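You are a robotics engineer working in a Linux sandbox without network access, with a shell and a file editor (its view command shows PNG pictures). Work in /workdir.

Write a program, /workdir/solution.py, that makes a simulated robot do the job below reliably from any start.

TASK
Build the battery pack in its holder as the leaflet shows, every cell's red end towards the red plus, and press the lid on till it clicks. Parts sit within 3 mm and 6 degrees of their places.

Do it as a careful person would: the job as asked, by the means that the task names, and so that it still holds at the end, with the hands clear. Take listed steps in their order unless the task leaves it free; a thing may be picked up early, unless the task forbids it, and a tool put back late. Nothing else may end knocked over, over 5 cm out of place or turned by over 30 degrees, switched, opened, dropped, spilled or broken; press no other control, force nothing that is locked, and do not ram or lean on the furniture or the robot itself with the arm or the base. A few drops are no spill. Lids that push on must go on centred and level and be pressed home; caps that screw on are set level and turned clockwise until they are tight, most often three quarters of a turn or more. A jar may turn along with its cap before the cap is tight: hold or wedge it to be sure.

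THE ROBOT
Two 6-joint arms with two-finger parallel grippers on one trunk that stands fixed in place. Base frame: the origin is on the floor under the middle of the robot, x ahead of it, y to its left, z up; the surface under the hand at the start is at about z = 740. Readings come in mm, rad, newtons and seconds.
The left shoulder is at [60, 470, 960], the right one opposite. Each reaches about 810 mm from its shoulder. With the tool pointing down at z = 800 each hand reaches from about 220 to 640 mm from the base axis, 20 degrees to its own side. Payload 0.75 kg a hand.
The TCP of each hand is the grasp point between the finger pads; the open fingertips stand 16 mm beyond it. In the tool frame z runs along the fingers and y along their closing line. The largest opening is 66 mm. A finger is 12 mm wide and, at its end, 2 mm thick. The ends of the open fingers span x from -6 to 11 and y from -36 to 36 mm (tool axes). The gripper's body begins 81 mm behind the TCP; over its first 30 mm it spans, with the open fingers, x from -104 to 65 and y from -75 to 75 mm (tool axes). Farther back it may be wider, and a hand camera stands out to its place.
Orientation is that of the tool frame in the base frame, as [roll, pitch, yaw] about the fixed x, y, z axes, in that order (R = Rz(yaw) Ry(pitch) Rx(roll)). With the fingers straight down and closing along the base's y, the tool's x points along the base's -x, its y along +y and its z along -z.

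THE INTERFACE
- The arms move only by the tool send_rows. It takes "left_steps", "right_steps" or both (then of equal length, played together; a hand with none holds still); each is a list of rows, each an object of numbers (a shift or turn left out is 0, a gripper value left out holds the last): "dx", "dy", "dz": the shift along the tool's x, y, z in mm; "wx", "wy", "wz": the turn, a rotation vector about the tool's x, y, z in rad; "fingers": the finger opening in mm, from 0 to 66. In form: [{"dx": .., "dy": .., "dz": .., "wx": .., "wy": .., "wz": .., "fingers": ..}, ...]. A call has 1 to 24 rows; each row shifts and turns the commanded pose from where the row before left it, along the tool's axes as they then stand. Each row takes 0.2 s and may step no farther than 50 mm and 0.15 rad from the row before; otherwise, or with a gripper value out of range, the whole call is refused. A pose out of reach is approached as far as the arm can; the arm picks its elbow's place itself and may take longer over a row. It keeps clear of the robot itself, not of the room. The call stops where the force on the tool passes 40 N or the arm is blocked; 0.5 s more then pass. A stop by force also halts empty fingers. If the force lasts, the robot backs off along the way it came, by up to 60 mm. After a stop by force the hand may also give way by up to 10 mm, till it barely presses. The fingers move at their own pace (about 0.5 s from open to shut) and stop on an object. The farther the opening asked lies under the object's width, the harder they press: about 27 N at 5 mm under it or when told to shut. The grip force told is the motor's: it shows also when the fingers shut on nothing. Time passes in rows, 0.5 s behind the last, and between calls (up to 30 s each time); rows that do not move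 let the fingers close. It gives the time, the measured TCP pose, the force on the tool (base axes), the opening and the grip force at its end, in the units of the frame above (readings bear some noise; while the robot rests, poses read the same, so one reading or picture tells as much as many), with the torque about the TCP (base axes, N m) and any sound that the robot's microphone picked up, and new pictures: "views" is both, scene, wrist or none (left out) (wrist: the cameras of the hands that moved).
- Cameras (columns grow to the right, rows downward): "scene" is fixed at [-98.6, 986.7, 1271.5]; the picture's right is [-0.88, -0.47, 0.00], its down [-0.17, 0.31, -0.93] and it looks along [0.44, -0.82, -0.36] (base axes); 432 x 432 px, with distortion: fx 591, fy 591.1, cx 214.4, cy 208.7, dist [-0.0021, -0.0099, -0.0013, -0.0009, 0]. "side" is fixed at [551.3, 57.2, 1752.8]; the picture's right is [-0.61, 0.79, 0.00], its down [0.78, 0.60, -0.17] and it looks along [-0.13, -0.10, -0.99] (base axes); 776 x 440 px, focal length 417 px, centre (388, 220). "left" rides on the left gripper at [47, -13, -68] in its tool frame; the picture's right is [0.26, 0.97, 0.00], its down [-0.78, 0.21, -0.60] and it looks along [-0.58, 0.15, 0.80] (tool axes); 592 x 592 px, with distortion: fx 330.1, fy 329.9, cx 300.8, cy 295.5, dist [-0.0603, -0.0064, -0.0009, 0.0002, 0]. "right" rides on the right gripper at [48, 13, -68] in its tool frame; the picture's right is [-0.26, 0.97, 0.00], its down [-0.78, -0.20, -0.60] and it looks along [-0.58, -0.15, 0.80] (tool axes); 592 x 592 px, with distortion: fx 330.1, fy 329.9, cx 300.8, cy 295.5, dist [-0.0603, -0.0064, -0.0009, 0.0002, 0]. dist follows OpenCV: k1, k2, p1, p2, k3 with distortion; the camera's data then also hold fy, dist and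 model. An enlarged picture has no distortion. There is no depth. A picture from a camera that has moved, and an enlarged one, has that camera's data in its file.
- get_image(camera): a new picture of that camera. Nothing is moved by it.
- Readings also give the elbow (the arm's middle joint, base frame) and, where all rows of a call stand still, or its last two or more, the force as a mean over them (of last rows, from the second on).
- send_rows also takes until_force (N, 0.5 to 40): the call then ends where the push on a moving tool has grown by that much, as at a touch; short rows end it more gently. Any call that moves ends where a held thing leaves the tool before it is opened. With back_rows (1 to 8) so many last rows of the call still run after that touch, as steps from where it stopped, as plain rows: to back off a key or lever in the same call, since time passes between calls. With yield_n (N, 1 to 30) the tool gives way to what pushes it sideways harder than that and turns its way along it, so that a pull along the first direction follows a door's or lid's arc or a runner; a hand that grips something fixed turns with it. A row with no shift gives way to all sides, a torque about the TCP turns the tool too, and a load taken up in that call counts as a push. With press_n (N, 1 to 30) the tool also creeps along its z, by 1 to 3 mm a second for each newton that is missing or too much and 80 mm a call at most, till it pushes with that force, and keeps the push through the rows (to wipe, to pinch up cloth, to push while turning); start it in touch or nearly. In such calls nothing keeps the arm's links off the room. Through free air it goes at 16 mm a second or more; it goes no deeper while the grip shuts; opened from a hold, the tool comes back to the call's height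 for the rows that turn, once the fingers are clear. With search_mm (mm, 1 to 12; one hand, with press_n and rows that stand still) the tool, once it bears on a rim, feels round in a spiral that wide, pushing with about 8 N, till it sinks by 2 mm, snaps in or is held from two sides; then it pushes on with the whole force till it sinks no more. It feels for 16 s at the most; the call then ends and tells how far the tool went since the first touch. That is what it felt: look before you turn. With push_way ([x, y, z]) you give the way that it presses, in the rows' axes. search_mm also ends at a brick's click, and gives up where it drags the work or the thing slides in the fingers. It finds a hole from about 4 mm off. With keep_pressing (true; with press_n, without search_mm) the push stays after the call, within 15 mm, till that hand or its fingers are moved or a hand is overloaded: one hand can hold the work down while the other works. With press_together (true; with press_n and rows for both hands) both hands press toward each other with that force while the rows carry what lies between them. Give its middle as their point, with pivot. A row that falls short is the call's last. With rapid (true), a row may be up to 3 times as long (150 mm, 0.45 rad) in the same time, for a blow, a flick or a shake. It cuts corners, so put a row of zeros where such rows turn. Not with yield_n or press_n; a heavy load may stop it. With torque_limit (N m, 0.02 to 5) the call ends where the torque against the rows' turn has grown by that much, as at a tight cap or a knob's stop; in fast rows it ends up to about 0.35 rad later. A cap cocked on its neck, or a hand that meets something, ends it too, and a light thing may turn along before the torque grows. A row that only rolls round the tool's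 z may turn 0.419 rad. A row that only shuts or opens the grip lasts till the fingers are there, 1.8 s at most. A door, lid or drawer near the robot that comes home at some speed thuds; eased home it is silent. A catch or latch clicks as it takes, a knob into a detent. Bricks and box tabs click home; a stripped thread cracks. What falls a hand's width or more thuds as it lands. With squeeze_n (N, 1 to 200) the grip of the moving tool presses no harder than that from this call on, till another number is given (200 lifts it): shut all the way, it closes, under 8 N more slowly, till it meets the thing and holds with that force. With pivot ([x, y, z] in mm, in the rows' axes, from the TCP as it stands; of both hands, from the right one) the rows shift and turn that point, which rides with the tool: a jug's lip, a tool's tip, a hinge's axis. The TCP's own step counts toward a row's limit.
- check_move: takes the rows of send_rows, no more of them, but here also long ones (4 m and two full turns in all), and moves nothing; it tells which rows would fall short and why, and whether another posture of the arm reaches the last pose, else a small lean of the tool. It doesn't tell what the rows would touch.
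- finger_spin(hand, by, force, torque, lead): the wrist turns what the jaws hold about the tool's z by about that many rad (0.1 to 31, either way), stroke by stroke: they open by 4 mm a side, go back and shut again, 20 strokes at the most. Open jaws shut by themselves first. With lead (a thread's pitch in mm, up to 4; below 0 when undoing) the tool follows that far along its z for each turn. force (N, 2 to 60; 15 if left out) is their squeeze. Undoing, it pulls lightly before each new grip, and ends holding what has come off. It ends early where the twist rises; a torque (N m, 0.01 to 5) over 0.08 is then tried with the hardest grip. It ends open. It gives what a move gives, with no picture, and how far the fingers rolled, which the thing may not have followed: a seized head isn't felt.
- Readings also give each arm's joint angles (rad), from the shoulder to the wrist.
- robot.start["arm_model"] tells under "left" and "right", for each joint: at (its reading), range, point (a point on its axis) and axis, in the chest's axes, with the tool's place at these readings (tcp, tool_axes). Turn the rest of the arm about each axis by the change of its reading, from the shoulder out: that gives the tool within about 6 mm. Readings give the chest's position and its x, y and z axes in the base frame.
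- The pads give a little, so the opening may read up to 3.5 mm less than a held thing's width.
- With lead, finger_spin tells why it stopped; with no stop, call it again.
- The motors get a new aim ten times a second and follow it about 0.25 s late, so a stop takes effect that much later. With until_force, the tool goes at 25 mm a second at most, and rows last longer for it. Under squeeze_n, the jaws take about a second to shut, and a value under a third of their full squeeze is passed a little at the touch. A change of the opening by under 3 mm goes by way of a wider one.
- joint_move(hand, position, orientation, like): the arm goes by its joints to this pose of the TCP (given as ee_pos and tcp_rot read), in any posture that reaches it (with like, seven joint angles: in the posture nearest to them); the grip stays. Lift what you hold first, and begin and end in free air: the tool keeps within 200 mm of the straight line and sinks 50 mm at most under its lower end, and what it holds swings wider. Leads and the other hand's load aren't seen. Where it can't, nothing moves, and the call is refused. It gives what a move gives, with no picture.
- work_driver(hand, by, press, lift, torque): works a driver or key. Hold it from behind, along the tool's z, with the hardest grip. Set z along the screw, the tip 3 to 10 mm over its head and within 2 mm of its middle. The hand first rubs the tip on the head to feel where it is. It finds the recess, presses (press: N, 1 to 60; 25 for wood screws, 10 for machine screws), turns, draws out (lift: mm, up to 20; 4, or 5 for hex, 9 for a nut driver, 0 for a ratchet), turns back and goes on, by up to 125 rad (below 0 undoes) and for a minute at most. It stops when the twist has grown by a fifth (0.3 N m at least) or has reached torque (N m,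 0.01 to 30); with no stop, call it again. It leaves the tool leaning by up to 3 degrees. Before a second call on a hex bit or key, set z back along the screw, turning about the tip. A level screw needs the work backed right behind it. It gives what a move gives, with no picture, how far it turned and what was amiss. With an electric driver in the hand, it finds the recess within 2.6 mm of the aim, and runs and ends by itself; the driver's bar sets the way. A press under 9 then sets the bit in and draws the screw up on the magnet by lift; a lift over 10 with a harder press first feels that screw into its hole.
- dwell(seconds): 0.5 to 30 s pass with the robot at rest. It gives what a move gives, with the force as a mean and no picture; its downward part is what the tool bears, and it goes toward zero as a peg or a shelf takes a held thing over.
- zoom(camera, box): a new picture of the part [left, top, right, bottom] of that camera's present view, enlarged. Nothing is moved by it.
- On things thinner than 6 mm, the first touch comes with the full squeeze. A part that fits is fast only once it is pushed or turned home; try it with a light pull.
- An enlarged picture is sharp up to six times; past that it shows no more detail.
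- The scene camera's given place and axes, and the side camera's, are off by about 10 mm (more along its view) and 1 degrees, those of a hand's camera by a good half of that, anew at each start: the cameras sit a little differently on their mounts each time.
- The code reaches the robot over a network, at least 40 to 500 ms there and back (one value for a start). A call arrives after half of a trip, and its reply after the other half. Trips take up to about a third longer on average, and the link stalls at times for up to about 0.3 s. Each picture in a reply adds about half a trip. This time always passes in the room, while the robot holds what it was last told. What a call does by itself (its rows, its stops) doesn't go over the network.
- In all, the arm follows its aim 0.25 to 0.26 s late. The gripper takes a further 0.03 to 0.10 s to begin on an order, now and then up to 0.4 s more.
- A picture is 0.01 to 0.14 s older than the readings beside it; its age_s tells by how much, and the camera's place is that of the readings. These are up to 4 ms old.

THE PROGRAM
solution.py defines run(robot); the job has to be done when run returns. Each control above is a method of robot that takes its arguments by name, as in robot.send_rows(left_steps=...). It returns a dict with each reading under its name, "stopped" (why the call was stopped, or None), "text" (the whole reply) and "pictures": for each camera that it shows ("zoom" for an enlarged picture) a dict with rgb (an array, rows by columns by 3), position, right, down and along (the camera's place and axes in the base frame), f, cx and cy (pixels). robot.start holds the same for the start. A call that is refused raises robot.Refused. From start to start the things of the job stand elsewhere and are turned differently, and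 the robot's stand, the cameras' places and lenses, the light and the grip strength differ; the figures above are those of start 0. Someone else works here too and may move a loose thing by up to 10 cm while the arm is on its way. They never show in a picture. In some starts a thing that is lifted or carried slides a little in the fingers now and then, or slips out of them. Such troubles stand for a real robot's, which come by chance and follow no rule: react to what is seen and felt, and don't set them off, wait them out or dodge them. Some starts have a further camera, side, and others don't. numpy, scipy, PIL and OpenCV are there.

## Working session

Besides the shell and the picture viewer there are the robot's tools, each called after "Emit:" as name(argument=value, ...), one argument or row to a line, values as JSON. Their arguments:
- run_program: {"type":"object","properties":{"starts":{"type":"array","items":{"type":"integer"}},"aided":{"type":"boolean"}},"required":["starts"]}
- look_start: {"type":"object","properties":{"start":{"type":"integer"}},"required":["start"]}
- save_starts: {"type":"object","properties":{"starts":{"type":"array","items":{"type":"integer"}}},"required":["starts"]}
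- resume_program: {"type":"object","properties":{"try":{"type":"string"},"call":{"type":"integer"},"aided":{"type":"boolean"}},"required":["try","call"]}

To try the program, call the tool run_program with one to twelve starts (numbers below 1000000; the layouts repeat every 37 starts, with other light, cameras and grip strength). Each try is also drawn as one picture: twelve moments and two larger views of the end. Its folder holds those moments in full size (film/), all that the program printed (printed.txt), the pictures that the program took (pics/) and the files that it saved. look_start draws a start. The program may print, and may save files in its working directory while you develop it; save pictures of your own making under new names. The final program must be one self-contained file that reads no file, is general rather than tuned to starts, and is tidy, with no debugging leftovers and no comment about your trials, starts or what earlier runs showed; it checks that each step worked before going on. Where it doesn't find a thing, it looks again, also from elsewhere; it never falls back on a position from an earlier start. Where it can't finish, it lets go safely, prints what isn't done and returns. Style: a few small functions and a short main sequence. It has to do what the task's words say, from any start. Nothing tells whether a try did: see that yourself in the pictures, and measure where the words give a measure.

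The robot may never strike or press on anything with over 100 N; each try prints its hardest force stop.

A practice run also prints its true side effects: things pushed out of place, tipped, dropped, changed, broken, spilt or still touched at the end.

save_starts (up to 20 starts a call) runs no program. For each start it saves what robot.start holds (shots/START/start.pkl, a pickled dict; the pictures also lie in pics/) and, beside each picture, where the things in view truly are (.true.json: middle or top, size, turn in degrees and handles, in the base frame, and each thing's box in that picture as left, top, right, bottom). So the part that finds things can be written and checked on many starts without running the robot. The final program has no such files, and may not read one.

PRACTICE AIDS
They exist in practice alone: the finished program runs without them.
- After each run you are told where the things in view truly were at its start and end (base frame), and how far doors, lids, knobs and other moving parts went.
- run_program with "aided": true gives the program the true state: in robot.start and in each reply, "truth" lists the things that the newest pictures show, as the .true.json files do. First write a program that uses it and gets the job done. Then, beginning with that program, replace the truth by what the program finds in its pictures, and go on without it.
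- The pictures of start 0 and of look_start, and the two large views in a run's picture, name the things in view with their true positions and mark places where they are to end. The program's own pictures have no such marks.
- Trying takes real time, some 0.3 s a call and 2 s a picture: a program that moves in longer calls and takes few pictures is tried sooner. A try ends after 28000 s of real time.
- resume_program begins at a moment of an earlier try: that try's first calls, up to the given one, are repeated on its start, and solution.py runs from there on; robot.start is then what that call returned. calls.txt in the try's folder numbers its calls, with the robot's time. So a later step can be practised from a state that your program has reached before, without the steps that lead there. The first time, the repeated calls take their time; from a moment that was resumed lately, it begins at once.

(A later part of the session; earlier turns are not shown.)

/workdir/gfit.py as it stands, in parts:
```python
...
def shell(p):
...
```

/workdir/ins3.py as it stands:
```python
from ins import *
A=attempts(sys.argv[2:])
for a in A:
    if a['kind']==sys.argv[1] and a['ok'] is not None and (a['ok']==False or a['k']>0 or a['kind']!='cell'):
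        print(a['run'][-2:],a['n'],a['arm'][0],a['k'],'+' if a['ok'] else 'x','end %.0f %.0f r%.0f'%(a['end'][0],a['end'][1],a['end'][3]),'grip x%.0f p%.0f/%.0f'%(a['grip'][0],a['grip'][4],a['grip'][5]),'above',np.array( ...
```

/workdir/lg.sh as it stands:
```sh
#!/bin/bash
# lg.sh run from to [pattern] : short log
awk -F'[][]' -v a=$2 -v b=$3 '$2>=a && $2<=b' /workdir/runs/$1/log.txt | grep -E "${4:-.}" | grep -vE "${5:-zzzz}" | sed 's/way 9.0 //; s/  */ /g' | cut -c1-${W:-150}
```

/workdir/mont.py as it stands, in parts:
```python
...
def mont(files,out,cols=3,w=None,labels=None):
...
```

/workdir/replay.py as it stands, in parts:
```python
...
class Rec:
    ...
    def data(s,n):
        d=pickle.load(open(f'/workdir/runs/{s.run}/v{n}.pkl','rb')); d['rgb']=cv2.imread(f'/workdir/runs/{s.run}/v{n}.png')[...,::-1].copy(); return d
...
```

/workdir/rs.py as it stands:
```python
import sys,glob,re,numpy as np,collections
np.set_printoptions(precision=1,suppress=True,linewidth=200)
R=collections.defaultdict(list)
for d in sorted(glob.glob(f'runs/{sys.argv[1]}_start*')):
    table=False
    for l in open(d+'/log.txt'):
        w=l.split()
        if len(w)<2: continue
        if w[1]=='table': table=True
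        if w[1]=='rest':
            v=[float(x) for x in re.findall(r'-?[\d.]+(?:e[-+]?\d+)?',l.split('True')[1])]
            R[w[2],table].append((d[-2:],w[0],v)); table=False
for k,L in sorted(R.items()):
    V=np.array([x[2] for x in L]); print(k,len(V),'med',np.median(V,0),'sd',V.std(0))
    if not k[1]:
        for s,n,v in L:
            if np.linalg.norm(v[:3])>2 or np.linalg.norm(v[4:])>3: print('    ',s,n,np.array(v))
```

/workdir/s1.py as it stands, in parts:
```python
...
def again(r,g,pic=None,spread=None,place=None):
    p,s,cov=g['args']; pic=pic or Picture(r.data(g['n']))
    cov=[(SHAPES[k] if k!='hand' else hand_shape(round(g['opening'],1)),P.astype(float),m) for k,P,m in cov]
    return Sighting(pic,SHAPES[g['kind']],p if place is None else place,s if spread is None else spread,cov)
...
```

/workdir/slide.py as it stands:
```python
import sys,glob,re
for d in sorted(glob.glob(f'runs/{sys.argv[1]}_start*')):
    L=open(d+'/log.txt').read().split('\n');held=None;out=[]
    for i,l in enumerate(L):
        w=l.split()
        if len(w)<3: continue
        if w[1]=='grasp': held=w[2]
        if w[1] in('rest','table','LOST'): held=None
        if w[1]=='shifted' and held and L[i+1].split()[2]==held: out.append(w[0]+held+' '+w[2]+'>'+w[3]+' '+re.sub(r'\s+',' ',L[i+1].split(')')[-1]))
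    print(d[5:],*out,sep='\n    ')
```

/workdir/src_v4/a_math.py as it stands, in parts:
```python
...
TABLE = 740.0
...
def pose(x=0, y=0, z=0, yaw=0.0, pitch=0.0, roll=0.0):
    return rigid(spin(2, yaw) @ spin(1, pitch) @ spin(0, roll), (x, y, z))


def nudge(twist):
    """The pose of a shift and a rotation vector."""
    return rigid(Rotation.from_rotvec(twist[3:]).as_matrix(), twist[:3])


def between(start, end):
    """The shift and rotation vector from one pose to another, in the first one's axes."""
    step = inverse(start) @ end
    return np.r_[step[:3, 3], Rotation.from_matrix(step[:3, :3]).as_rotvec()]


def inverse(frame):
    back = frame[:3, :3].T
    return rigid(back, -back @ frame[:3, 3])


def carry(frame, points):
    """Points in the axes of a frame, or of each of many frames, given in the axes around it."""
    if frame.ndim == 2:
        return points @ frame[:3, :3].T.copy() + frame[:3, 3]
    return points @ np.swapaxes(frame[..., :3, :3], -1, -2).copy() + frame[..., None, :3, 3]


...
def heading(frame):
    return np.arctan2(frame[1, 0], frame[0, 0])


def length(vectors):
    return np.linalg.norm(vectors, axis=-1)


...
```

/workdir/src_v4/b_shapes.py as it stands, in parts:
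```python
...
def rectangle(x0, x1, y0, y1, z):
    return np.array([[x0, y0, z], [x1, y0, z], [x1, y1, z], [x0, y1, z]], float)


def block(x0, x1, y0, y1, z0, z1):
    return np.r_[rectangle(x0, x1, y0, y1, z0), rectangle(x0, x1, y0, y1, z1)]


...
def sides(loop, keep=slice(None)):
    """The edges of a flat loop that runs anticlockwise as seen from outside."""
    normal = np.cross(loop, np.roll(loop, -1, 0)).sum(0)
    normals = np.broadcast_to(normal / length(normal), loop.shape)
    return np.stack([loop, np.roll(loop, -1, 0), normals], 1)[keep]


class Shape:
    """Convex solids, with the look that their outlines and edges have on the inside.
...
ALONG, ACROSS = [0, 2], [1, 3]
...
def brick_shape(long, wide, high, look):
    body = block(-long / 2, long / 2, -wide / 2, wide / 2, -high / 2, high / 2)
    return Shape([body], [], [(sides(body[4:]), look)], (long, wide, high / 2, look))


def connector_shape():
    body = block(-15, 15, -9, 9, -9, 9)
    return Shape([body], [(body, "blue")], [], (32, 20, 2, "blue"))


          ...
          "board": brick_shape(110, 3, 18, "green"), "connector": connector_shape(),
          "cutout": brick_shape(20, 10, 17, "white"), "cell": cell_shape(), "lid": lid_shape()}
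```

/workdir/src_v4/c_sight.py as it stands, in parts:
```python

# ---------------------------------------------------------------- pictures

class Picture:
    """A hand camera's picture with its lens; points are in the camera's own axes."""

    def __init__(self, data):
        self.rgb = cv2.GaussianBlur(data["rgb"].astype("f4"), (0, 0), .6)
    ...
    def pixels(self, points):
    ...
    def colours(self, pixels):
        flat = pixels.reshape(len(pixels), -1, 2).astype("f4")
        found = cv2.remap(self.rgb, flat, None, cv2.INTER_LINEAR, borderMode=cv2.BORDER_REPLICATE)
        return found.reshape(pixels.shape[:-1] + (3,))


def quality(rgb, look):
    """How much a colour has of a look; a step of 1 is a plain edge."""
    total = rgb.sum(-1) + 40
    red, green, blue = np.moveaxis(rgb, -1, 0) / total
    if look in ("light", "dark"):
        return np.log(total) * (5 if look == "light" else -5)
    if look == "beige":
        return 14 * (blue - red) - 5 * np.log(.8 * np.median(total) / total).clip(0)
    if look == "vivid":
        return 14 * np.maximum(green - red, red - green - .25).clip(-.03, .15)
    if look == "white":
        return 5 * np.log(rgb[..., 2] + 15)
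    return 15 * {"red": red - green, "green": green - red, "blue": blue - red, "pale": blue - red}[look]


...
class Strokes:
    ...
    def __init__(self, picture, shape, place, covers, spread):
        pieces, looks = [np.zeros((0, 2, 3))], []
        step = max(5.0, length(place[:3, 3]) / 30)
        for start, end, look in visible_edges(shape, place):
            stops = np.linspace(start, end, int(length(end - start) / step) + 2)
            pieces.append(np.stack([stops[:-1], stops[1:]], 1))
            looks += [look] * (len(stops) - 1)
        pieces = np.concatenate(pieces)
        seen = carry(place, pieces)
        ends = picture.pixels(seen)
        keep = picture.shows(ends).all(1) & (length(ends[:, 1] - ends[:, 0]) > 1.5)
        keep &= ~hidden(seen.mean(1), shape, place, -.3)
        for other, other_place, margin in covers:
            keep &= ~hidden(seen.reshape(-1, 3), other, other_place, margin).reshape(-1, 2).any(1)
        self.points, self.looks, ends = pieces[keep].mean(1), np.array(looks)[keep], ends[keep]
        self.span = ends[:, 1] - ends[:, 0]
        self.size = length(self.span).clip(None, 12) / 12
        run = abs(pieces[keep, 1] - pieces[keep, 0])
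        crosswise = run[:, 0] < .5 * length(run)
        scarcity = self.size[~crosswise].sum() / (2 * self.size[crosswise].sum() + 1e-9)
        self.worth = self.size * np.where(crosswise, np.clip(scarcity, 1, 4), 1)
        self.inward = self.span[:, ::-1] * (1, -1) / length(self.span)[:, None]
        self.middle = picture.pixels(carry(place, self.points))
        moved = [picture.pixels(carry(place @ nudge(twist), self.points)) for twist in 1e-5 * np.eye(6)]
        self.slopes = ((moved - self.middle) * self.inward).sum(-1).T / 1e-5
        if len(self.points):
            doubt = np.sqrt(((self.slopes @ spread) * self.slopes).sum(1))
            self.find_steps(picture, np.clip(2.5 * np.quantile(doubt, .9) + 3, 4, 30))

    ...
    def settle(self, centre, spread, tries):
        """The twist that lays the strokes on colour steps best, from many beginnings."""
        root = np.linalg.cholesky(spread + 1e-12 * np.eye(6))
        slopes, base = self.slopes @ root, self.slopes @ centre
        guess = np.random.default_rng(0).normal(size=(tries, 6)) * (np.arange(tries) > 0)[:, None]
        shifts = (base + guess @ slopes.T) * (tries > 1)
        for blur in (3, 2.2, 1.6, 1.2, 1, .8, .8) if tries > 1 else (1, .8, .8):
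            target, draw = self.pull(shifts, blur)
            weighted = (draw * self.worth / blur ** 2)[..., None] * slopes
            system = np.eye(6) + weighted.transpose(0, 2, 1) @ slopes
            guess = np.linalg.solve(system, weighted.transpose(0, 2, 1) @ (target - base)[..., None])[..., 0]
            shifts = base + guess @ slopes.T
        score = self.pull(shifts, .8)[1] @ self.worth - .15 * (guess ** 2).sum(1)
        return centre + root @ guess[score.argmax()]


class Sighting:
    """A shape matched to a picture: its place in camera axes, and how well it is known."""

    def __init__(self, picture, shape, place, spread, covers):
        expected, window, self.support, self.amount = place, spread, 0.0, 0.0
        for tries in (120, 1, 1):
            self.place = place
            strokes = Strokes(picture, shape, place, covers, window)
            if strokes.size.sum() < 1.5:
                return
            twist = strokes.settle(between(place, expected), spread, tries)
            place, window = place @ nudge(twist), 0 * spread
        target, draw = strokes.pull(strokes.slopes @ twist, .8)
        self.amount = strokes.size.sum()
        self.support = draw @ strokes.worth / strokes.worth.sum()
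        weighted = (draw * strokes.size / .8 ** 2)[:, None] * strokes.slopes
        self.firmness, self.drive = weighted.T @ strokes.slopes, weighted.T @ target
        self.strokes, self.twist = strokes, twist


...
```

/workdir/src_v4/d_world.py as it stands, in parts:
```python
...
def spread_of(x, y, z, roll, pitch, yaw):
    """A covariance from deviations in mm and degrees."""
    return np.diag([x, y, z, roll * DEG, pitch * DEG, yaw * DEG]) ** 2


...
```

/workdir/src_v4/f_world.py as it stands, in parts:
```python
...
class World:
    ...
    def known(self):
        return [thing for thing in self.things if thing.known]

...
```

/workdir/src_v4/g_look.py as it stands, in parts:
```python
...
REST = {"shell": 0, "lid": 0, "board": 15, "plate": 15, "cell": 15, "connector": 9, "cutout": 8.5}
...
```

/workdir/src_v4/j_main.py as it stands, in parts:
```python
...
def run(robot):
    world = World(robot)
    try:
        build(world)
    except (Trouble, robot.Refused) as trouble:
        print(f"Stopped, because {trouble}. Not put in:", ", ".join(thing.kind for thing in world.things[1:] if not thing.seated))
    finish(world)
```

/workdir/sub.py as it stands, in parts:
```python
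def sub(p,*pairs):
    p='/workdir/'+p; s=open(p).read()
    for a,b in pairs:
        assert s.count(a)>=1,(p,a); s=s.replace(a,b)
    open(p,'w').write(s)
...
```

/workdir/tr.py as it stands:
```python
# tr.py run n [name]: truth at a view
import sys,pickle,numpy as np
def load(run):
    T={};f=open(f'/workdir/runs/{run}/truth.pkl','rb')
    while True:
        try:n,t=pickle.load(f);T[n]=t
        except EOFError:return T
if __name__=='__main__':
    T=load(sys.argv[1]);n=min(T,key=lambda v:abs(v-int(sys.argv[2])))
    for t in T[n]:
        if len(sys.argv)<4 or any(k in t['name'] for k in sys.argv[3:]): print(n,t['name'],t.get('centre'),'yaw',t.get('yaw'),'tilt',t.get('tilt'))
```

View /workdir/tmp/m.png

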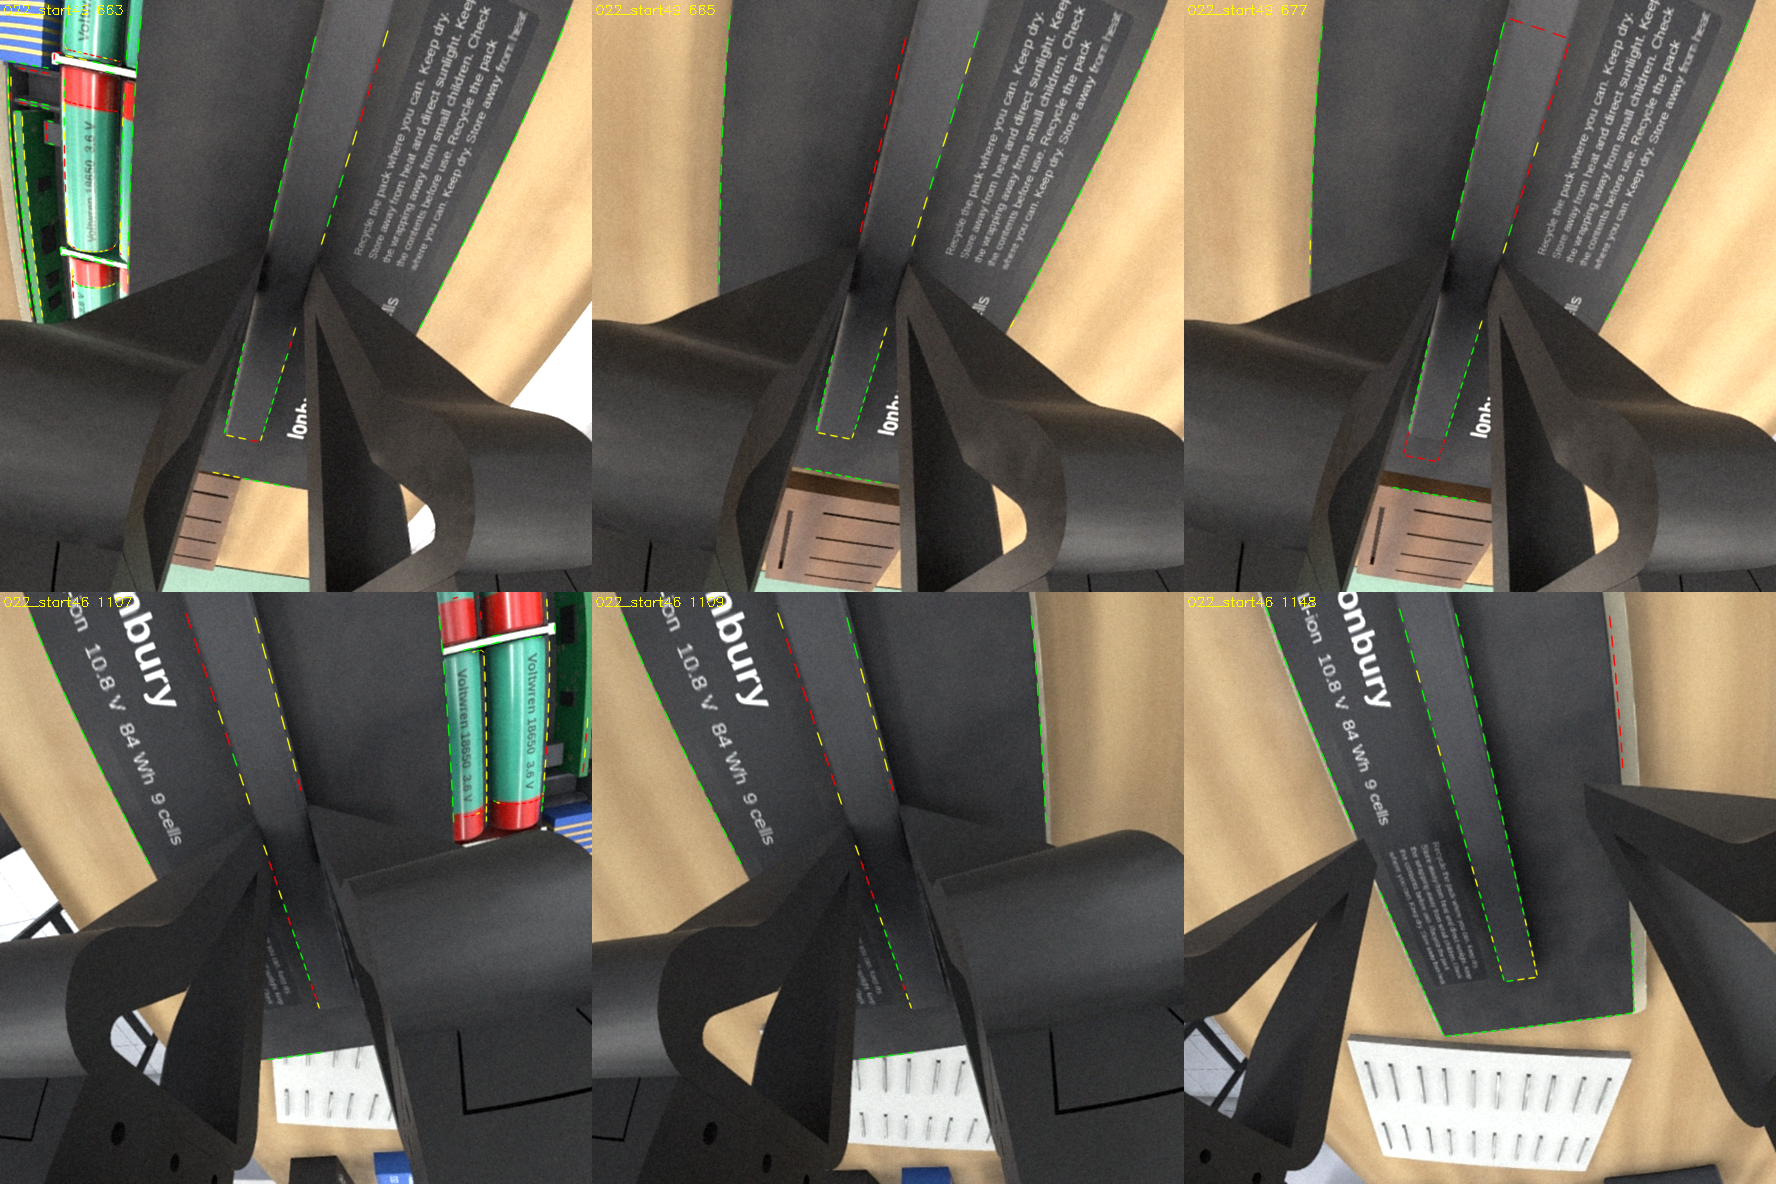

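```bash
cd /workdir
cat replay.py s1.py dev.py sub.py mk.sh
```

```text
# offline access to recorded views
import os; os.environ['OMP_NUM_THREADS']=os.environ['OPENBLAS_NUM_THREADS']='1'
from dev import *
import show,re,dev
class Rec:
    def __init__(s,run):
        s.run=run; s.views={}; s.S=show.sights(run)
        for l in open(f'/workdir/runs/{run}/log.txt'):
            m=re.match(r'\[(\d+)\] view (\w+) .* open ([\d.]+)',l)
            if m: s.views[int(m[1])]=(m[2],float(m[3]))
        s.start=pickle.load(open(f"/workdir/shots/{int(run.split('start')[1])%37}/start.pkl",'rb'))
    def data(s,n):
        d=pickle.load(open(f'/workdir/runs/{s.run}/v{n}.pkl','rb')); d['rgb']=cv2.imread(f'/workdir/runs/{s.run}/v{n}.png')[...,::-1].copy(); return d
    def get_image(s,camera): return {'pictures':{camera:s.data(s.n)}}
    def view(s,w,n):
        name,op=s.views[n]; arm=w.arms[name=='right']; s.n=n; arm.opening=op; arm.tool.shape=hand_shape(round(op,1)); return View(arm)
    def kinds(s,n): return [(g['kind'],g['ok']) for g in s.S if g['n']==n]
# re-run recorded sightings with present code
from replay import *
from multiprocessing import Pool
def again(r,g,pic=None,spread=None,place=None):
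    p,s,cov=g['args']; pic=pic or Picture(r.data(g['n']))
    cov=[(SHAPES[k] if k!='hand' else hand_shape(round(g['opening'],1)),P.astype(float),m) for k,P,m in cov]
    return Sighting(pic,SHAPES[g['kind']],p if place is None else place,s if spread is None else spread,cov)
def f(run):
    r=Rec(run); out=[]; old={}
    for l in open(f'runs/{run}/log.txt'):
        m=re.match(r'\[(\d+)\]\s+(see|NOT) (\w+) ([\d.]+)/(\d+) way (\S+)',l)
        if m: old.setdefault(int(m[1]),[]).append((m[3],float(m[4]),float(m[5]),float(m[6])))
    for n in sorted(old)[:70]:
        G=[g for g in r.S if g['n']==n]; pic=Picture(r.data(G[0]['n'])) if G else None
        for g,o in zip(G,old[n]):
            if g['kind']!=o[0] or o[2]<2 or g['kind']=='hand': continue
            s=again(r,g,pic); held=length(g['place'][:3,3]-g['tool'][:3,3])<60 and g['opening']<30
            out.append((run,n,g['kind'],g['ok'],o[3]!=9,held,o[1],s.support,s.amount,between(g['place'],s.place)))
    return out
if __name__=='__main__':
    R=sum(Pool(2).map(f,sys.argv[1:]),[]); pickle.dump(R,open('tmp/s1.pkl','wb'))
    for kind in SHAPES:
        for name,sel in (('find ok',lambda x:x[4] and x[3]),('find no',lambda x:x[4] and not x[3]),('held',lambda x:not x[4] and x[5]),('track',lambda x:not x[4] and not x[5] and x[8]>6)):
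            X=[x for x in R if x[2]==kind and sel(x)]
            if X: print(kind,name,len(X),'old',np.quantile([x[6] for x in X],(0,.1,.5,.9,1)),'new',np.quantile([x[7] for x in X],(0,.1,.5,.9,1)),'moved>1mm',sum(length(x[9][:3])>1 for x in X))
import glob,pickle,sys,time
log=log_move=log_view=log_sight=lambda *a:None
for f in sorted(glob.glob('/workdir/src/*.py')): exec(compile(open(f).read(),f,'exec'))
from mont import mont
np.set_printoptions(precision=2,suppress=True,linewidth=170)
def draw(pic,S,s=2,gain=1.3,crop=True,pad=25):
    im=cv2.resize(np.clip(pic.rgb[...,::-1]*gain,0,255).astype('u1'),None,fx=s,fy=s,interpolation=cv2.INTER_CUBIC);B=[]
    for g in S:
        if g is None or not hasattr(g,'strokes'): continue
        k=g.strokes;sh=k.slopes@g.twist;t,d=k.pull(sh,.8)
        for m,sp,n,h,w in zip(k.middle,k.span,k.inward,sh,d):
            a,b=[(((m+n*h+e*sp)+.5)*s-.5)*8 for e in(-.3,.3)];B.append(a/8)
            cv2.line(im,tuple(int(x) for x in a),tuple(int(x) for x in b),(0,255,0) if w>.5 else (0,255,255) if w>.2 else (0,0,255),1,cv2.LINE_AA,3)
    if crop and B:
        lo=np.maximum(np.min(B,0)-pad*s,0).astype(int);hi=(np.max(B,0)+pad*s).astype(int);im=im[lo[1]:hi[1],lo[0]:hi[0]]
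    return im
def sub(p,*pairs):
    p='/workdir/'+p; s=open(p).read()
    for a,b in pairs:
        assert s.count(a)>=1,(p,a); s=s.replace(a,b)
    open(p,'w').write(s)
def block(p,start,end,new):
    p='/workdir/'+p; s=open(p).read(); i=s.index(start); j=s.index(end,i+1) if end else len(s)
    open(p,'w').write(s[:i]+new+s[j:])
#!/bin/bash
# mk.sh [devmain.py [upto [checkpoint]]] : dev build with that main; without argument the final build
cd /workdir
if [ -n "$1" ]; then (cat src/*.py devlog.py; echo "UPTO = ${2:-99}; RESUME = '$3'"; cat $1) > solution.py; else cat src/*.py | grep -v '# dev$' > solution.py; fi
python -c "import ast;ast.parse(open('solution.py').read())"
```

```bash
cd /workdir && cat > e2.py <<'E'
from sub import *
sub('src/c_sight.py',
('''        self.slopes = ((moved - self.middle) * self.inward).sum(-1).T / 1e-5
''','''        self.slopes = np.c_[((moved - self.middle) * self.inward).sum(-1).T / 1e-5, np.ones(len(self.points))]
'''),
('''spread + 1e-12 * np.eye(6))''','''spread + 1e-12 * np.eye(7))'''),
('''size=(tries, 6))''','''size=(tries, 7))'''),
('''system = np.eye(6) + weighted''','''system = np.eye(7) + weighted'''),
('''    """A shape matched to a picture: its place in camera axes, and how well it is known."""

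    def __init__(self, picture, shape, place, spread, covers):
''','''    """A shape matched to a picture: its place in camera axes, and how well it is known.

    Beside the six numbers of the place, a seventh lets all edges lie a little inward or outward.
    """

    def __init__(self, picture, shape, place, spread, covers):
        spread = block_diag(spread, BLOOM ** 2)
'''),
('''strokes.settle(between(place, expected), spread, tries)
            place, window = place @ nudge(twist), 0 * spread''','''strokes.settle(np.r_[between(place, expected), 0], spread, tries)
            place, window = place @ nudge(twist[:6]), 0 * spread'''),
('''        self.firmness, self.drive = weighted.T @ strokes.slopes, weighted.T @ target
''','''        firmness, drive = weighted.T @ strokes.slopes, weighted.T @ target
        shared = firmness[:6, 6] / (firmness[6, 6] + BLOOM ** -2)
        self.firmness, self.drive = firmness[:6, :6] - np.outer(shared, firmness[6, :6]), drive[:6] - shared * drive[6]
'''),
('''# ---------------------------------------------------------------- pictures

''','''# ---------------------------------------------------------------- pictures

BLOOM = .5


'''))
E
python e2.py; cat > b1.py <<'E'
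# edge bias of loose parts at known height
from s1 import *
import dev,collections
def g1(run):
    r=Rec(run); out=[]
    for g in r.S:
        if not g['ok'] or g['kind'] not in('cutout','connector','cell','plate','board') or g['args'] is None: continue
        P=g['camera']@g['place']; d=length(g['place'][:3,3]); z=TABLE+REST[g['kind']]
        if abs(P[2,3]-z)>3 or d>200 or g['opening']<60 or len(g['lines'])<15: continue
        if sum(x[1]==g['kind'] for x in out)>4: continue
        Q=pose(*P[:2,3],z,heading(P)); s=again(r,g,None,spread_of(2,2,.01,.3,.3,1),inverse(g['camera'])@Q)
        if s.support>.6: out.append((run[-2:],g['kind'],d,s.twist[6],s.support))
    return out
R=sum(Pool(2).map(g1,[os.path.basename(d) for d in sorted(glob.glob('runs/022_start*'))]),[])
for kind in('cutout','connector','cell','plate','board'):
    X=[x for x in R if x[1]==kind]; print(kind,len(X),'mean %.2f sd %.2f'%(np.mean([x[3] for x in X]),np.std([x[3] for x in X])),' '.join('%s:%.2f'%(s,np.mean([x[3] for x in X if x[0]==s])) for s in sorted({x[0] for x in X})))
E
python b1.py
```

```text
cutout 23 mean -0.48 sd 0.08 39:-0.44 40:-0.52 42:-0.51 44:-0.40 46:-0.39 49:-0.65 51:-0.42 59:-0.51 62:-0.41 67:-0.53 69:-0.45
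connector 23 mean -0.24 sd 0.18 39:-0.13 40:-0.29 42:-0.29 44:-0.14 46:-0.06 49:-0.31 51:0.13 59:-0.43 62:-0.25 67:-0.10 69:-0.40
cell 48 mean -0.19 sd 0.29 39:-0.10 42:-0.40 44:-0.14 46:-0.29 49:-0.17 51:-0.06 59:0.18 62:-0.37 67:-0.27 69:-0.24
plate 47 mean 0.08 sd 0.11 39:-0.06 40:0.20 42:-0.05 44:-0.02 46:0.27 49:0.09 51:0.07 56:0.18 59:0.14 62:0.10 67:-0.02 69:0.07
board 11 mean -0.07 sd 0.34 39:0.43 40:0.41 42:-0.30 44:-0.10 46:-0.13 49:-0.55 51:-0.23 59:-0.12 62:-0.51 67:0.48 69:-0.09
```

```bash
cd /workdir && cat > e2.py <<'E'
from sub import *
sub('src/b_shapes.py',('brick_shape(20, 10, 17, "white")','brick_shape(20.35, 10.35, 17, "white")'),
('body = block(-15, 15, -9, 9, -9, 9)','body = block(-15.1, 15.1, -9.1, 9.1, -9, 9)'))
E
python e2.py; cat > b2.py <<'E'
# support of seated parts under a tight prior
from s1 import *
from tr import load
import collections
SEAT={'connector':pose(46.3,33.4,11.5),'cutout':pose(88.45,33.4,11),'board':pose(-40.2,33.45,11.5)}
TIGHT=spread_of(.9,.9,.3,1.5,.5,1.2)
def g1(run):
    r=Rec(run); out=[]; shell=None; T=load(run); cnt=collections.Counter(); pic=None
    for g in r.S:
        if g['kind']=='shell' and g['ok']: shell=g['camera']@g['place']
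        if g['kind'] not in KINDS or g['args'] is None or shell is None: continue
        P=g['camera']@g['args'][0]; L=inverse(shell)@P
        if abs(L[2,3]-11.5)>3.5 or abs(L[0,3])>110 or abs(L[1,3])>45 or length(g['place'][:3,3])>210: continue
        if g['opening']<60 and length(g['args'][0][:3,3]-g['tool'][:3,3])<45: continue
        if cnt[g['kind']]>25: continue
        Q=shell@pose(*L[:2,3],11 if g['kind']=='cutout' else 11.5,heading(L))
        s=again(r,g,None,TIGHT,inverse(g['camera'])@Q)
        if s.amount<6: continue
        cnt[g['kind']]+=1
        t=[t for t in T[g['n']] if g['kind'] in t['name'] and length(t['centre']-Q[:3,3])<18]
        ray=(inverse(Q)@g['camera'])[:3,3]; 
        if t: out.append((run[-2:],g['n'],g['kind'],t[0]['tilt']>10 and g['kind']!='cell',s.support,s.amount,np.degrees(np.arctan2(ray[:2],ray[2])),g['opening']))
    return out
KINDS=sys.argv[1:]
R=sum(Pool(2).map(g1,[os.path.basename(d) for d in sorted(glob.glob('runs/022_start*'))]),[])
pickle.dump(R,open('tmp/b2.pkl','wb'))
for kind in KINDS:
  for bad in(False,True):
    X=[x for x in R if x[2]==kind and x[3]==bad]
    if X: print(kind,bad,len(X),np.quantile([x[4] for x in X],(0,.02,.1,.25,.5,.75,.9,1)))
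    if kind in('connector','cutout'):
        for x in sorted(X,key=lambda x:x[4]*(-1 if bad else 1))[:8]: print('    ',x[0],x[1],'%.2f/%.0f'%x[4:6],x[6].round(),x[7])
E
python b2.py connector cutout cell plate board
```

```text
connector False 135 [0.23 0.59 0.69 0.73 0.84 0.89 0.94 0.97]
     59 490 0.23/12 [12. -8.] 8.8
     44 337 0.37/11 [11.  4.] 65.9
     49 453 0.58/22 [ 5. -1.] 17.2
     51 502 0.60/20 [-3. -1.] 65.8
     62 514 0.60/15 [-23.  -4.] 66.0
     49 455 0.64/22 [ 5. -2.] 17.2
     44 332 0.64/20 [-2. -2.] 65.9
     51 624 0.67/19 [-27.  -4.] 17.2
connector True 41 [0.25 0.31 0.47 0.5  0.63 0.68 0.71 0.74]
     39 742 0.74/12 [-27.  -8.] 17.2
     39 501 0.73/13 [ 5. -9.] 65.7
     39 581 0.72/13 [25. -5.] 8.9
     42 552 0.72/13 [ 24. -12.] 8.8
     42 616 0.71/13 [ 24. -12.] 8.8
     39 568 0.71/13 [26. -5.] 8.9
     39 602 0.69/13 [24. -5.] 8.9
     42 590 0.69/13 [ 22. -10.] 8.8
cutout False 86 [0.75 0.85 0.96 0.97 0.98 0.99 0.99 0.99]
     62 698 0.75/9 [ 46. -22.] 17.2
     40 462 0.76/13 [ 5. 14.] 65.7
     42 1263 0.88/15 [-39.  40.] 16.9
     69 761 0.92/9 [-50.  -9.] 65.9
     40 464 0.93/11 [-1.  6.] 65.7
     42 1261 0.93/15 [-38.  39.] 16.9
     42 1275 0.95/15 [-32.  32.] 66.0
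     49 632 0.95/15 [-24. -22.] 17.2
cutout True 1 [0.23 0.23 0.23 0.23 0.23 0.23 0.23 0.23]
     39 794 0.23/13 [ 42. -23.] 66.0
cell False 241 [0.2  0.31 0.51 0.64 0.77 0.83 0.87 0.94]
plate False 295 [0.59 0.71 0.9  0.95 0.97 0.99 0.99 1.  ]
board False 241 [0.38 0.46 0.51 0.58 0.64 0.73 0.79 0.88]
```

```bash
cd /workdir && cat > b3.py <<'E'
from s1 import *
A=[];Lb=[]
for run,n,z in (('022_start49',306,9),('022_start67',440,9),('022_start39',489,9),('022_start39',404,9),('022_start51',502,9),('022_start39',501,9),('022_start39',742,9),('022_start42',552,9)):
    r=Rec(run); g=[g for g in r.S if g['n']==n and g['kind']=='connector'][-1]; pic=Picture(r.data(n))
    x,y=np.meshgrid(np.arange(-22,22,.1),np.arange(18,-18,-.1)); px=pic.pixels(carry(g['place'],np.stack([x,y,0*x+z],-1)))
    im=pic.colours(px)[...,::-1].clip(0,255).astype('u1').copy()
    for v in range(-20,21,5): cv2.line(im,(220+10*v,0),(220+10*v,12),(0,0,255)); cv2.line(im,(0,180+10*v),(12,180+10*v),(0,0,255))
    cv2.rectangle(im,(220-151,180-91),(220+151,180+91),(0,255,0),1)
    A.append(im);Lb.append(f'{run[-2:]} {n}')
    if n in(306,440):
        p=quality(pic.colours(px),'blue')[140:220].mean(0); m=(p.max()+p[100:340].min())/2; i=np.flatnonzero(np.diff(np.sign(p-m))); print(x[0,i]+.05)
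mont(A,'tmp/m.png',4,None,Lb)
E
python b3.py
```

```text
[-15.35 -11.65  -9.85  -8.05  -6.25  -4.45  -2.65  -0.85   0.85   2.75   4.45   6.25   8.05   9.85  11.55  15.05]
[-15.45 -11.65 -10.05  -8.05  -6.35  -4.45  -2.75  -0.95   0.85   2.65   4.45   6.25   8.15   9.95  11.75  15.15]
```

View /workdir/tmp/m.png

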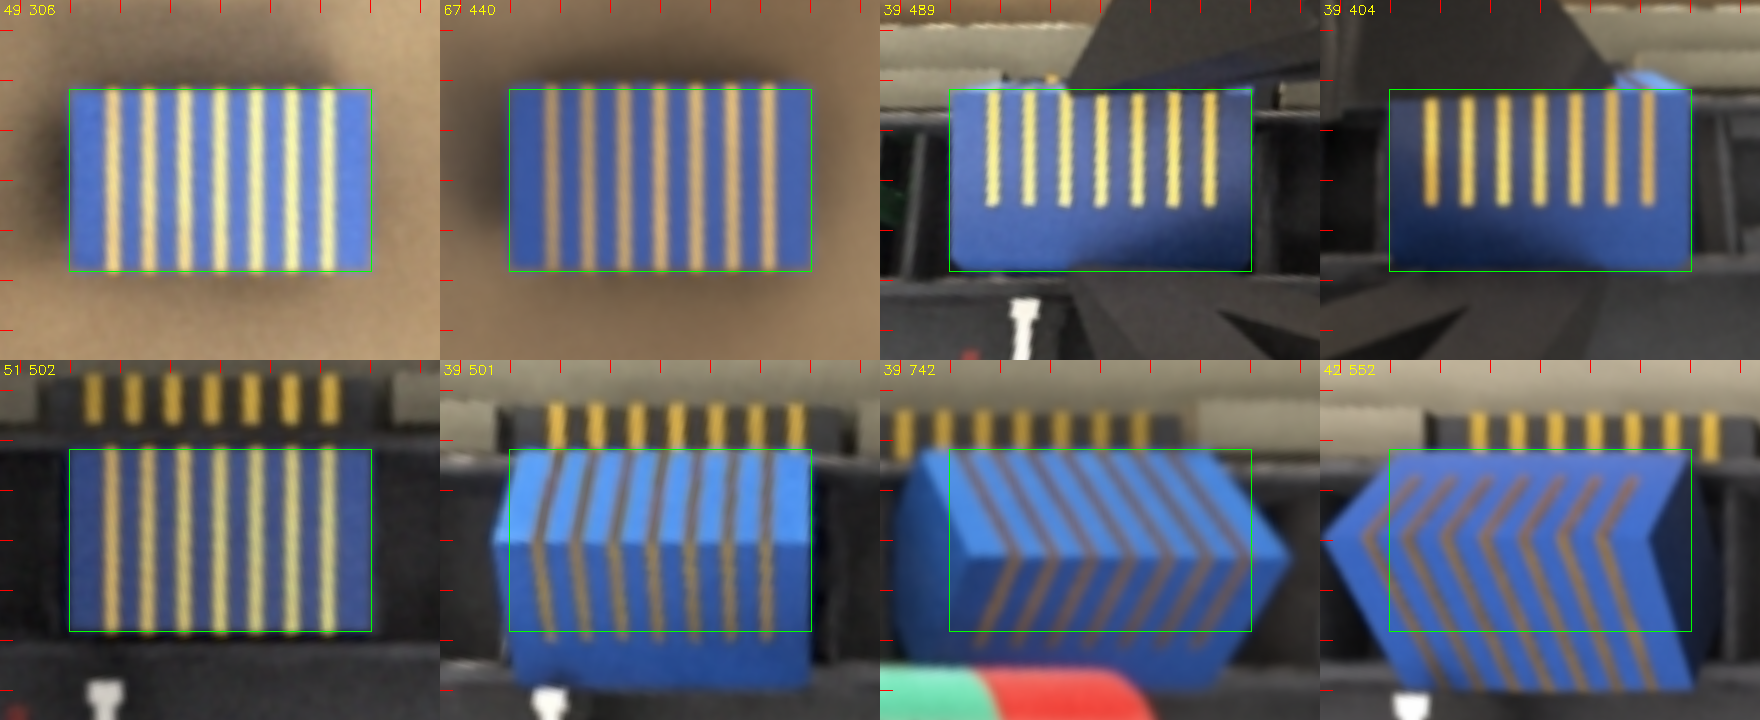

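```bash
cd /workdir && cat > e2.py <<'E'
from sub import *
sub('src/b_shapes.py',('''    return Shape([body], [(body, "blue")], [], (32, 20, 2, "blue"))''',
'''    pins = [(sides(rectangle(x - .85, x + .85, -9, 9, 9.05), ACROSS), "gold") for x in 3.6 * np.arange(-3, 4)]
    return Shape([body], [(body, "blue")], pins, (32, 20, 2, "blue"))'''))
sub('src/c_sight.py',('''"blue": blue - red, "pale": blue - red}''','''"blue": blue - red, "gold": red - blue}'''))
sub('src/b_shapes.py',('"pale"','"blue"'))
E
python e2.py; python b2.py connector; python - <<'E'
import pickle,numpy as np
R=pickle.load(open('/workdir/tmp/b2.pkl','rb'))
print(sorted([(round(x[4],2),int(x[6][0]),int(x[6][1])) for x in R if x[3]])[::-1])
E
```

```text
connector False 151 [0.29 0.82 0.88 0.91 0.94 0.96 0.97 0.99]
     59 490 0.29/68 [12. -8.] 8.8
     49 453 0.81/78 [ 5. -1.] 17.2
     49 455 0.81/78 [ 5. -2.] 17.2
     69 713 0.82/75 [18.  3.] 8.8
     69 705 0.83/75 [16.  3.] 8.8
     49 468 0.83/78 [ 4. -2.] 65.5
     69 703 0.84/75 [15.  1.] 8.8
     51 502 0.84/73 [-3. -1.] 65.8
connector True 43 [0.11 0.12 0.23 0.36 0.41 0.45 0.48 0.7 ]
     42 501 0.70/67 [ 4. -7.] 65.8
     39 501 0.70/56 [ 5. -9.] 65.7
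     39 613 0.52/61 [22. -4.] 66.0
     39 590 0.48/68 [23. -3.] 8.9
     39 742 0.48/65 [-27.  -8.] 17.2
     39 753 0.48/60 [-26.  -7.] 65.7
     39 602 0.47/68 [24. -5.] 8.9
     39 740 0.46/65 [-28.  -8.] 17.2
[(np.float64(0.7), 5, -8), (np.float64(0.7), 4, -7), (np.float64(0.52), 21, -3), (np.float64(0.48), 23, -3), (np.float64(0.48), -25, -7), (np.float64(0.48), -26, -7), (np.float64(0.47), 23, -4), (np.float64(0.46), 14, -12), (np.float64(0.46), -27, -8), (np.float64(0.45), 23, -11), (np.float64(0.45), 15, -11), (np.float64(0.45), 14, -10), (np.float64(0.45), 14, -11), (np.float64(0.45), 12, -11), (np.float64(0.45), -28, -13), (np.float64(0.44), 59, -31), (np.float64(0.44), 14, -10), (np.float64(0.43), 25, -3), (np.float64(0.43), 24, -2), (np.float64(0.42), 13, -9), (np.float64(0.41), 25, -4), (np.float64(0.41), 24, -3), (np.float64(0.41), 24, -11), (np.float64(0.4), 26, -4), (np.float64(0.4), 24, -10), (np.float64(0.4), -26, 14), (np.float64(0.39), 24, -11), (np.float64(0.39), 23, -9), (np.float64(0.39), 22, -9), (np.float64(0.38), 22, -8), (np.float64(0.37), 26, -1), (np.float64(0.36), 27, -1), (np.float64(0.36), 26, 0), (np.float64(0.36), 24, 0), (np.float64(0.35), 28, 0), (np.float64(0.35), 27, -1), (np.float64(0.35), 26, 0), (np.float64(0.26), 56, -29), (np.float64(0.22), -42, -2), (np.float64(0.21), 53, -25), (np.float64(0.12), 63, -19), (np.float64(0.12), 59, -17), (np.float64(0.11), 66, -19)]
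```

```bash
cd /workdir && W=190 ./lg.sh 022_start39 388 400 "^\[[0-9]*\]  [SF] |conn|square|view|reach"; python tr.py 022_start39 391 conn;  python tr.py 022_start39 400 conn; for s in "44 379 395" "51 502 515" "59 427 438"; do set -- $s; W=150 ./lg.sh 022_start$1 $2 $3 "cutout|view"; python tr.py 022_start$1 $2 cut; python tr.py 022_start$1 $3 cut; done
```

```text
[388] view left tool (589.2 94.9 813.1 | -175.4 -42.8 -93.3) open 66.0
[388] PLAN connector 8.5 left at (393.7 322.9 749.1 | 0.1 0.0 -121.4) grip (-8.9 0.0 16.4 | 0.0 35.0 180.0) direct True
[389] F l t631 miss 5 -3 18 13 -12 -7 | lag 8 -11 9 10 -6 -3 | F [ 4. -1. 5.] step -328 -520 1037 -180 104 -878 
[391] view left tool (393.9 329.3 797.8 | -179.6 -35.3 -121.3) open 66.0
[391] see connector 0.85/20 (393.8 323.2 749.9 | 0.1 -0.0 -121.8) [-0.24 -0.09 0.85 0.03 -0.04 -0.41]
[393] F l t635 miss 1 -1 12 0 -5 -5 | lag 4 -8 21 5 1 -1 | F [-10. -0. 7.] step -4 69 -27 0 -30 -36 
[393] square [-0.46 -3.65 -2.39 0.35 -0.07 -0.02]
[394] S l t636 miss 0 -5 5 7 2 -3 | lag 1 -12 13 10 6 -1 | F [-10. -1. 10.] step 0 13 -16 0 -1 0 [ 2.14 0.32 -1.01]
[395] S l t636 miss 1 3 -2 2 -2 -3 | lag 0 -3 5 3 2 1 | F [-8. 1. 4.] step 0 10 -3 0 -7 0 [-0.16 -0.84 1.68]
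[396] S l t637 miss -1 8 -2 -4 0 1 | lag 2 1 4 -2 5 5 | F [-7. 0. 5.] step -2 7 -1 0 -3 -5 [-2.21 0.97 2.55]
[396] reach [-0.63 0.8 -3.36]
[397] grasp connector 16.8 (-9.5 0.0 12.8 | 0.0 35.0 180.0) was (-9.5 -0.8 12.8 | 0.2 35.0 179.9)
[398] F l t640 miss 0 -2 1 -3 2 1 | lag 2 33 -8 0 -3 -3 | F [12. -2. -8.] step 0 -37 4 -11 26 22 
[399] F l t641 miss 0 -1 2 -1 -1 3 | lag 2 32 -5 2 -6 -1 | F [11. -1. -8.] step 0 -49 0 -13 37 31 
[400] view left tool (397.9 333.2 795.8 | 179.7 -35.1 -121.7) open 16.8
[400] see connector 0.96/8 (393.5 326.1 783.0 | -0.3 -0.0 -121.8) [-1.23 0.01 -0. -0.03 0.02 -0.03]
[400] TRUE connector off [ 0.7 -2.9 -0.02] rel [ 1.87 -2.83 0.43] tilt 90 mine 0.2 yaw 0.8
391 blue pack connector [391.0, 323.0, 749.0] yaw 59.0 tilt 0
400 blue pack connector [390.0, 326.0, 783.0] yaw 59.0 tilt 90
[379] view right tool (535.8 -28.9 814.9 | 168.5 -39.3 96.5) open 65.6
[379] PLAN cutout 3.52 right at (270.5 -120.5 748.5 | -0.0 -0.0 -91.1) grip (12.9 0.0 16.4 | 0.0 35.0 0.0) direct True
[382] view right tool (270.3 -135.8 796.7 | 179.9 -34.8 89.1) open 65.6
[382] NOT cutout 0.08/13 (270.9 -120.3 748.5 | 0.0 -0.0 -91.6) [-0.21 0.33 0.04 0. -0. -0.51]
[382] LOST cutout (270.5 -120.5 748.5 | -0.0 -0.0 -91.1)
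[382] SETBACK the cutout is no longer where it was
[387] view right tool (290.1 -146.5 917.5 | -179.4 -15.1 119.5) open 65.6
[387] NOT cutout 0.39/6 way 1.0 (398.1 -231.2 748.5 | -0.0 0.0 -91.9) 
[387] NOT cutout 0.37/7 way 1.0 (174.1 -139.2 748.5 | 0.0 -0.0 -82.4) 
[387] NOT cutout 0.35/5 way 1.0 (396.8 -261.3 748.5 | 0.0 0.0 -91.3) 
[389] view right tool (391.6 -58.9 962.7 | -179.7 -30.1 100.1) open 65.6
[389] NOT cutout 0.57/6 way 1.0 (459.5 -128.4 748.5 | 0.0 0.0 177.8) 
[389] NOT cutout 0.52/3 way 1.0 (270.5 -132.6 748.5 | 0.0 0.0 -98.0) 
[389] NOT cutout 0.28/5 way 1.0 (270.2 -147.3 748.5 | -0.0 0.0 -98.6) 
[392] view left tool (466.3 345.2 977.0 | -164.1 -14.5 -144.2) open 65.9
[392] NOT cutout 0.64/6 way 1.0 (506.7 173.4 748.5 | 0.0 0.0 -179.8) 
[392] NOT cutout 0.37/4 way 1.0 (280.3 387.7 748.5 | 0.0 0.0 -94.6) 
[392] NOT cutout 0.30/5 way 1.0 (560.4 69.4 748.6 | -0.0 0.0 -90.5) 
[394] view left tool (349.2 285.9 980.3 | 179.6 -14.8 -159.9) open 65.9
[394] see cutout 0.89/6 way 1.0 (330.8 179.2 748.6 | -0.0 -0.0 -34.2) 
[394] NOT cutout 0.52/5 way 1.0 (281.2 406.2 748.5 | 0.0 -0.0 -149.3) 
[394] NOT cutout 0.30/6 way 1.0 (246.0 403.9 748.5 | 0.0 -0.0 -7.9) 
[394] PLAN cutout 7.14 left at (330.8 179.2 748.5 | -0.0 -0.0 -34.9) grip (12.9 0.0 16.4 | 0.0 35.0 0.0) direct True
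379 white thermal cutout [327.0, 183.0, 748.0] yaw 146.0 tilt 0
394 white thermal cutout [327.0, 183.0, 748.0] yaw 146.0 tilt 0
[502] view left tool (584.8 59.7 818.4 | -167.3 -34.5 -96.6) open 65.8
[502] PLAN cutout 24.43 left at (679.6 117.6 748.5 | -0.0 0.0 -96.6) grip (-4.6 -11.9 12.8 | 19.3 33.5 -79.1) direct False
[507] view left tool (664.6 126.5 789.8 | 160.8 -32.7 4.3) open 65.8
[507] NOT cutout 0.29/13 (680.7 115.7 748.3 | 0.0 0.0 -97.0) [ 1.78 1.35 -0.18 0.02 0. -0.39]
[507] LOST cutout (679.6 117.6 748.5 | -0.0 0.0 -96.6)
[507] SETBACK the cutout is no longer where it was
[512] view left tool (599.2 168.3 896.4 | 162.9 -28.7 8.2) open 65.8
[512] NOT cutout 0.51/4 way 1.0 (656.4 -113.6 748.4 | -0.0 -0.0 -92.9) 
[512] NOT cutout 0.46/4 way 1.0 (664.9 -45.7 748.4 | -0.0 -0.0 -91.4) 
[512] NOT cutout 0.41/6 way 1.0 (677.6 58.9 748.5 | 0.0 -0.0 -100.0) 
[514] view left tool (383.4 120.4 979.5 | -179.1 -14.7 -20.4) open 65.8
[514] see cutout 0.92/6 way 1.0 (431.1 269.9 748.6 | -0.0 0.0 -179.3) 
[514] NOT cutout 0.49/6 way 1.0 (513.4 -69.6 748.6 | -0.0 -0.0 -15.9) 
[514] NOT cutout 0.47/5 way 1.0 (401.6 -133.1 748.5 | -0.0 -0.0 -112.6) 
[514] PLAN cutout 6.95 left at (431.1 269.9 748.5 | -0.0 0.0 -179.2) grip (-11.4 0.0 17.3 | 0.0 28.0 180.0) direct True
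502 white thermal cutout [434.0, 262.0, 748.0] yaw -180.0 tilt 0
514 white thermal cutout [434.0, 262.0, 748.0] yaw -180.0 tilt 0
[427] view left tool (397.9 34.0 805.8 | -179.2 -20.7 -100.5) open 66.0
[427] see cutout 0.88/14 (394.4 26.0 749.9 | 0.9 -0.4 80.1) [ 0.24 -0.4 1.42 0.95 -0.42 0.09]
[427] rest cutout True [ 0.25 -0.4 1.37 1.03 -0.43 0.09]
[427] PLAN cutout 1.73 right at (394.4 26.0 749.9 | 1.0 -0.4 80.1) grip (-8.8 0.0 17.9 | 0.0 21.0 180.0) direct True
[432] view right tool (393.9 15.5 806.3 | -180.0 -21.2 80.4) open 66.0
[432] NOT cutout 0.03/12 (394.1 26.1 749.9 | 1.0 -0.4 80.1) [ 0.03 0.22 0.01 0. -0.01 0.05]
[432] LOST cutout (394.4 26.0 749.9 | 1.0 -0.4 80.1)
[432] SETBACK the cutout is no longer where it was
[437] view right tool (393.9 -6.1 920.8 | 179.5 -15.5 80.3) open 66.0
[437] see cutout 0.84/7 way 1.0 (339.2 49.5 748.6 | 0.0 -0.0 82.7) 
[437] NOT cutout 0.56/6 way 1.0 (467.9 -171.2 748.5 | 0.0 -0.0 169.4) 
[437] NOT cutout 0.31/3 way 1.0 (271.8 -95.4 748.5 | -0.0 -0.0 82.6) 
[437] PLAN cutout 2.32 right at (339.2 49.5 748.6 | 0.0 -0.0 81.6) grip (-8.8 0.0 17.9 | 0.0 21.0 180.0) direct True
427 white thermal cutout [396.0, 28.0, 749.0] yaw -100.0 tilt 0
437 white thermal cutout [340.0, 52.0, 748.0] yaw -98.0 tilt 0
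```

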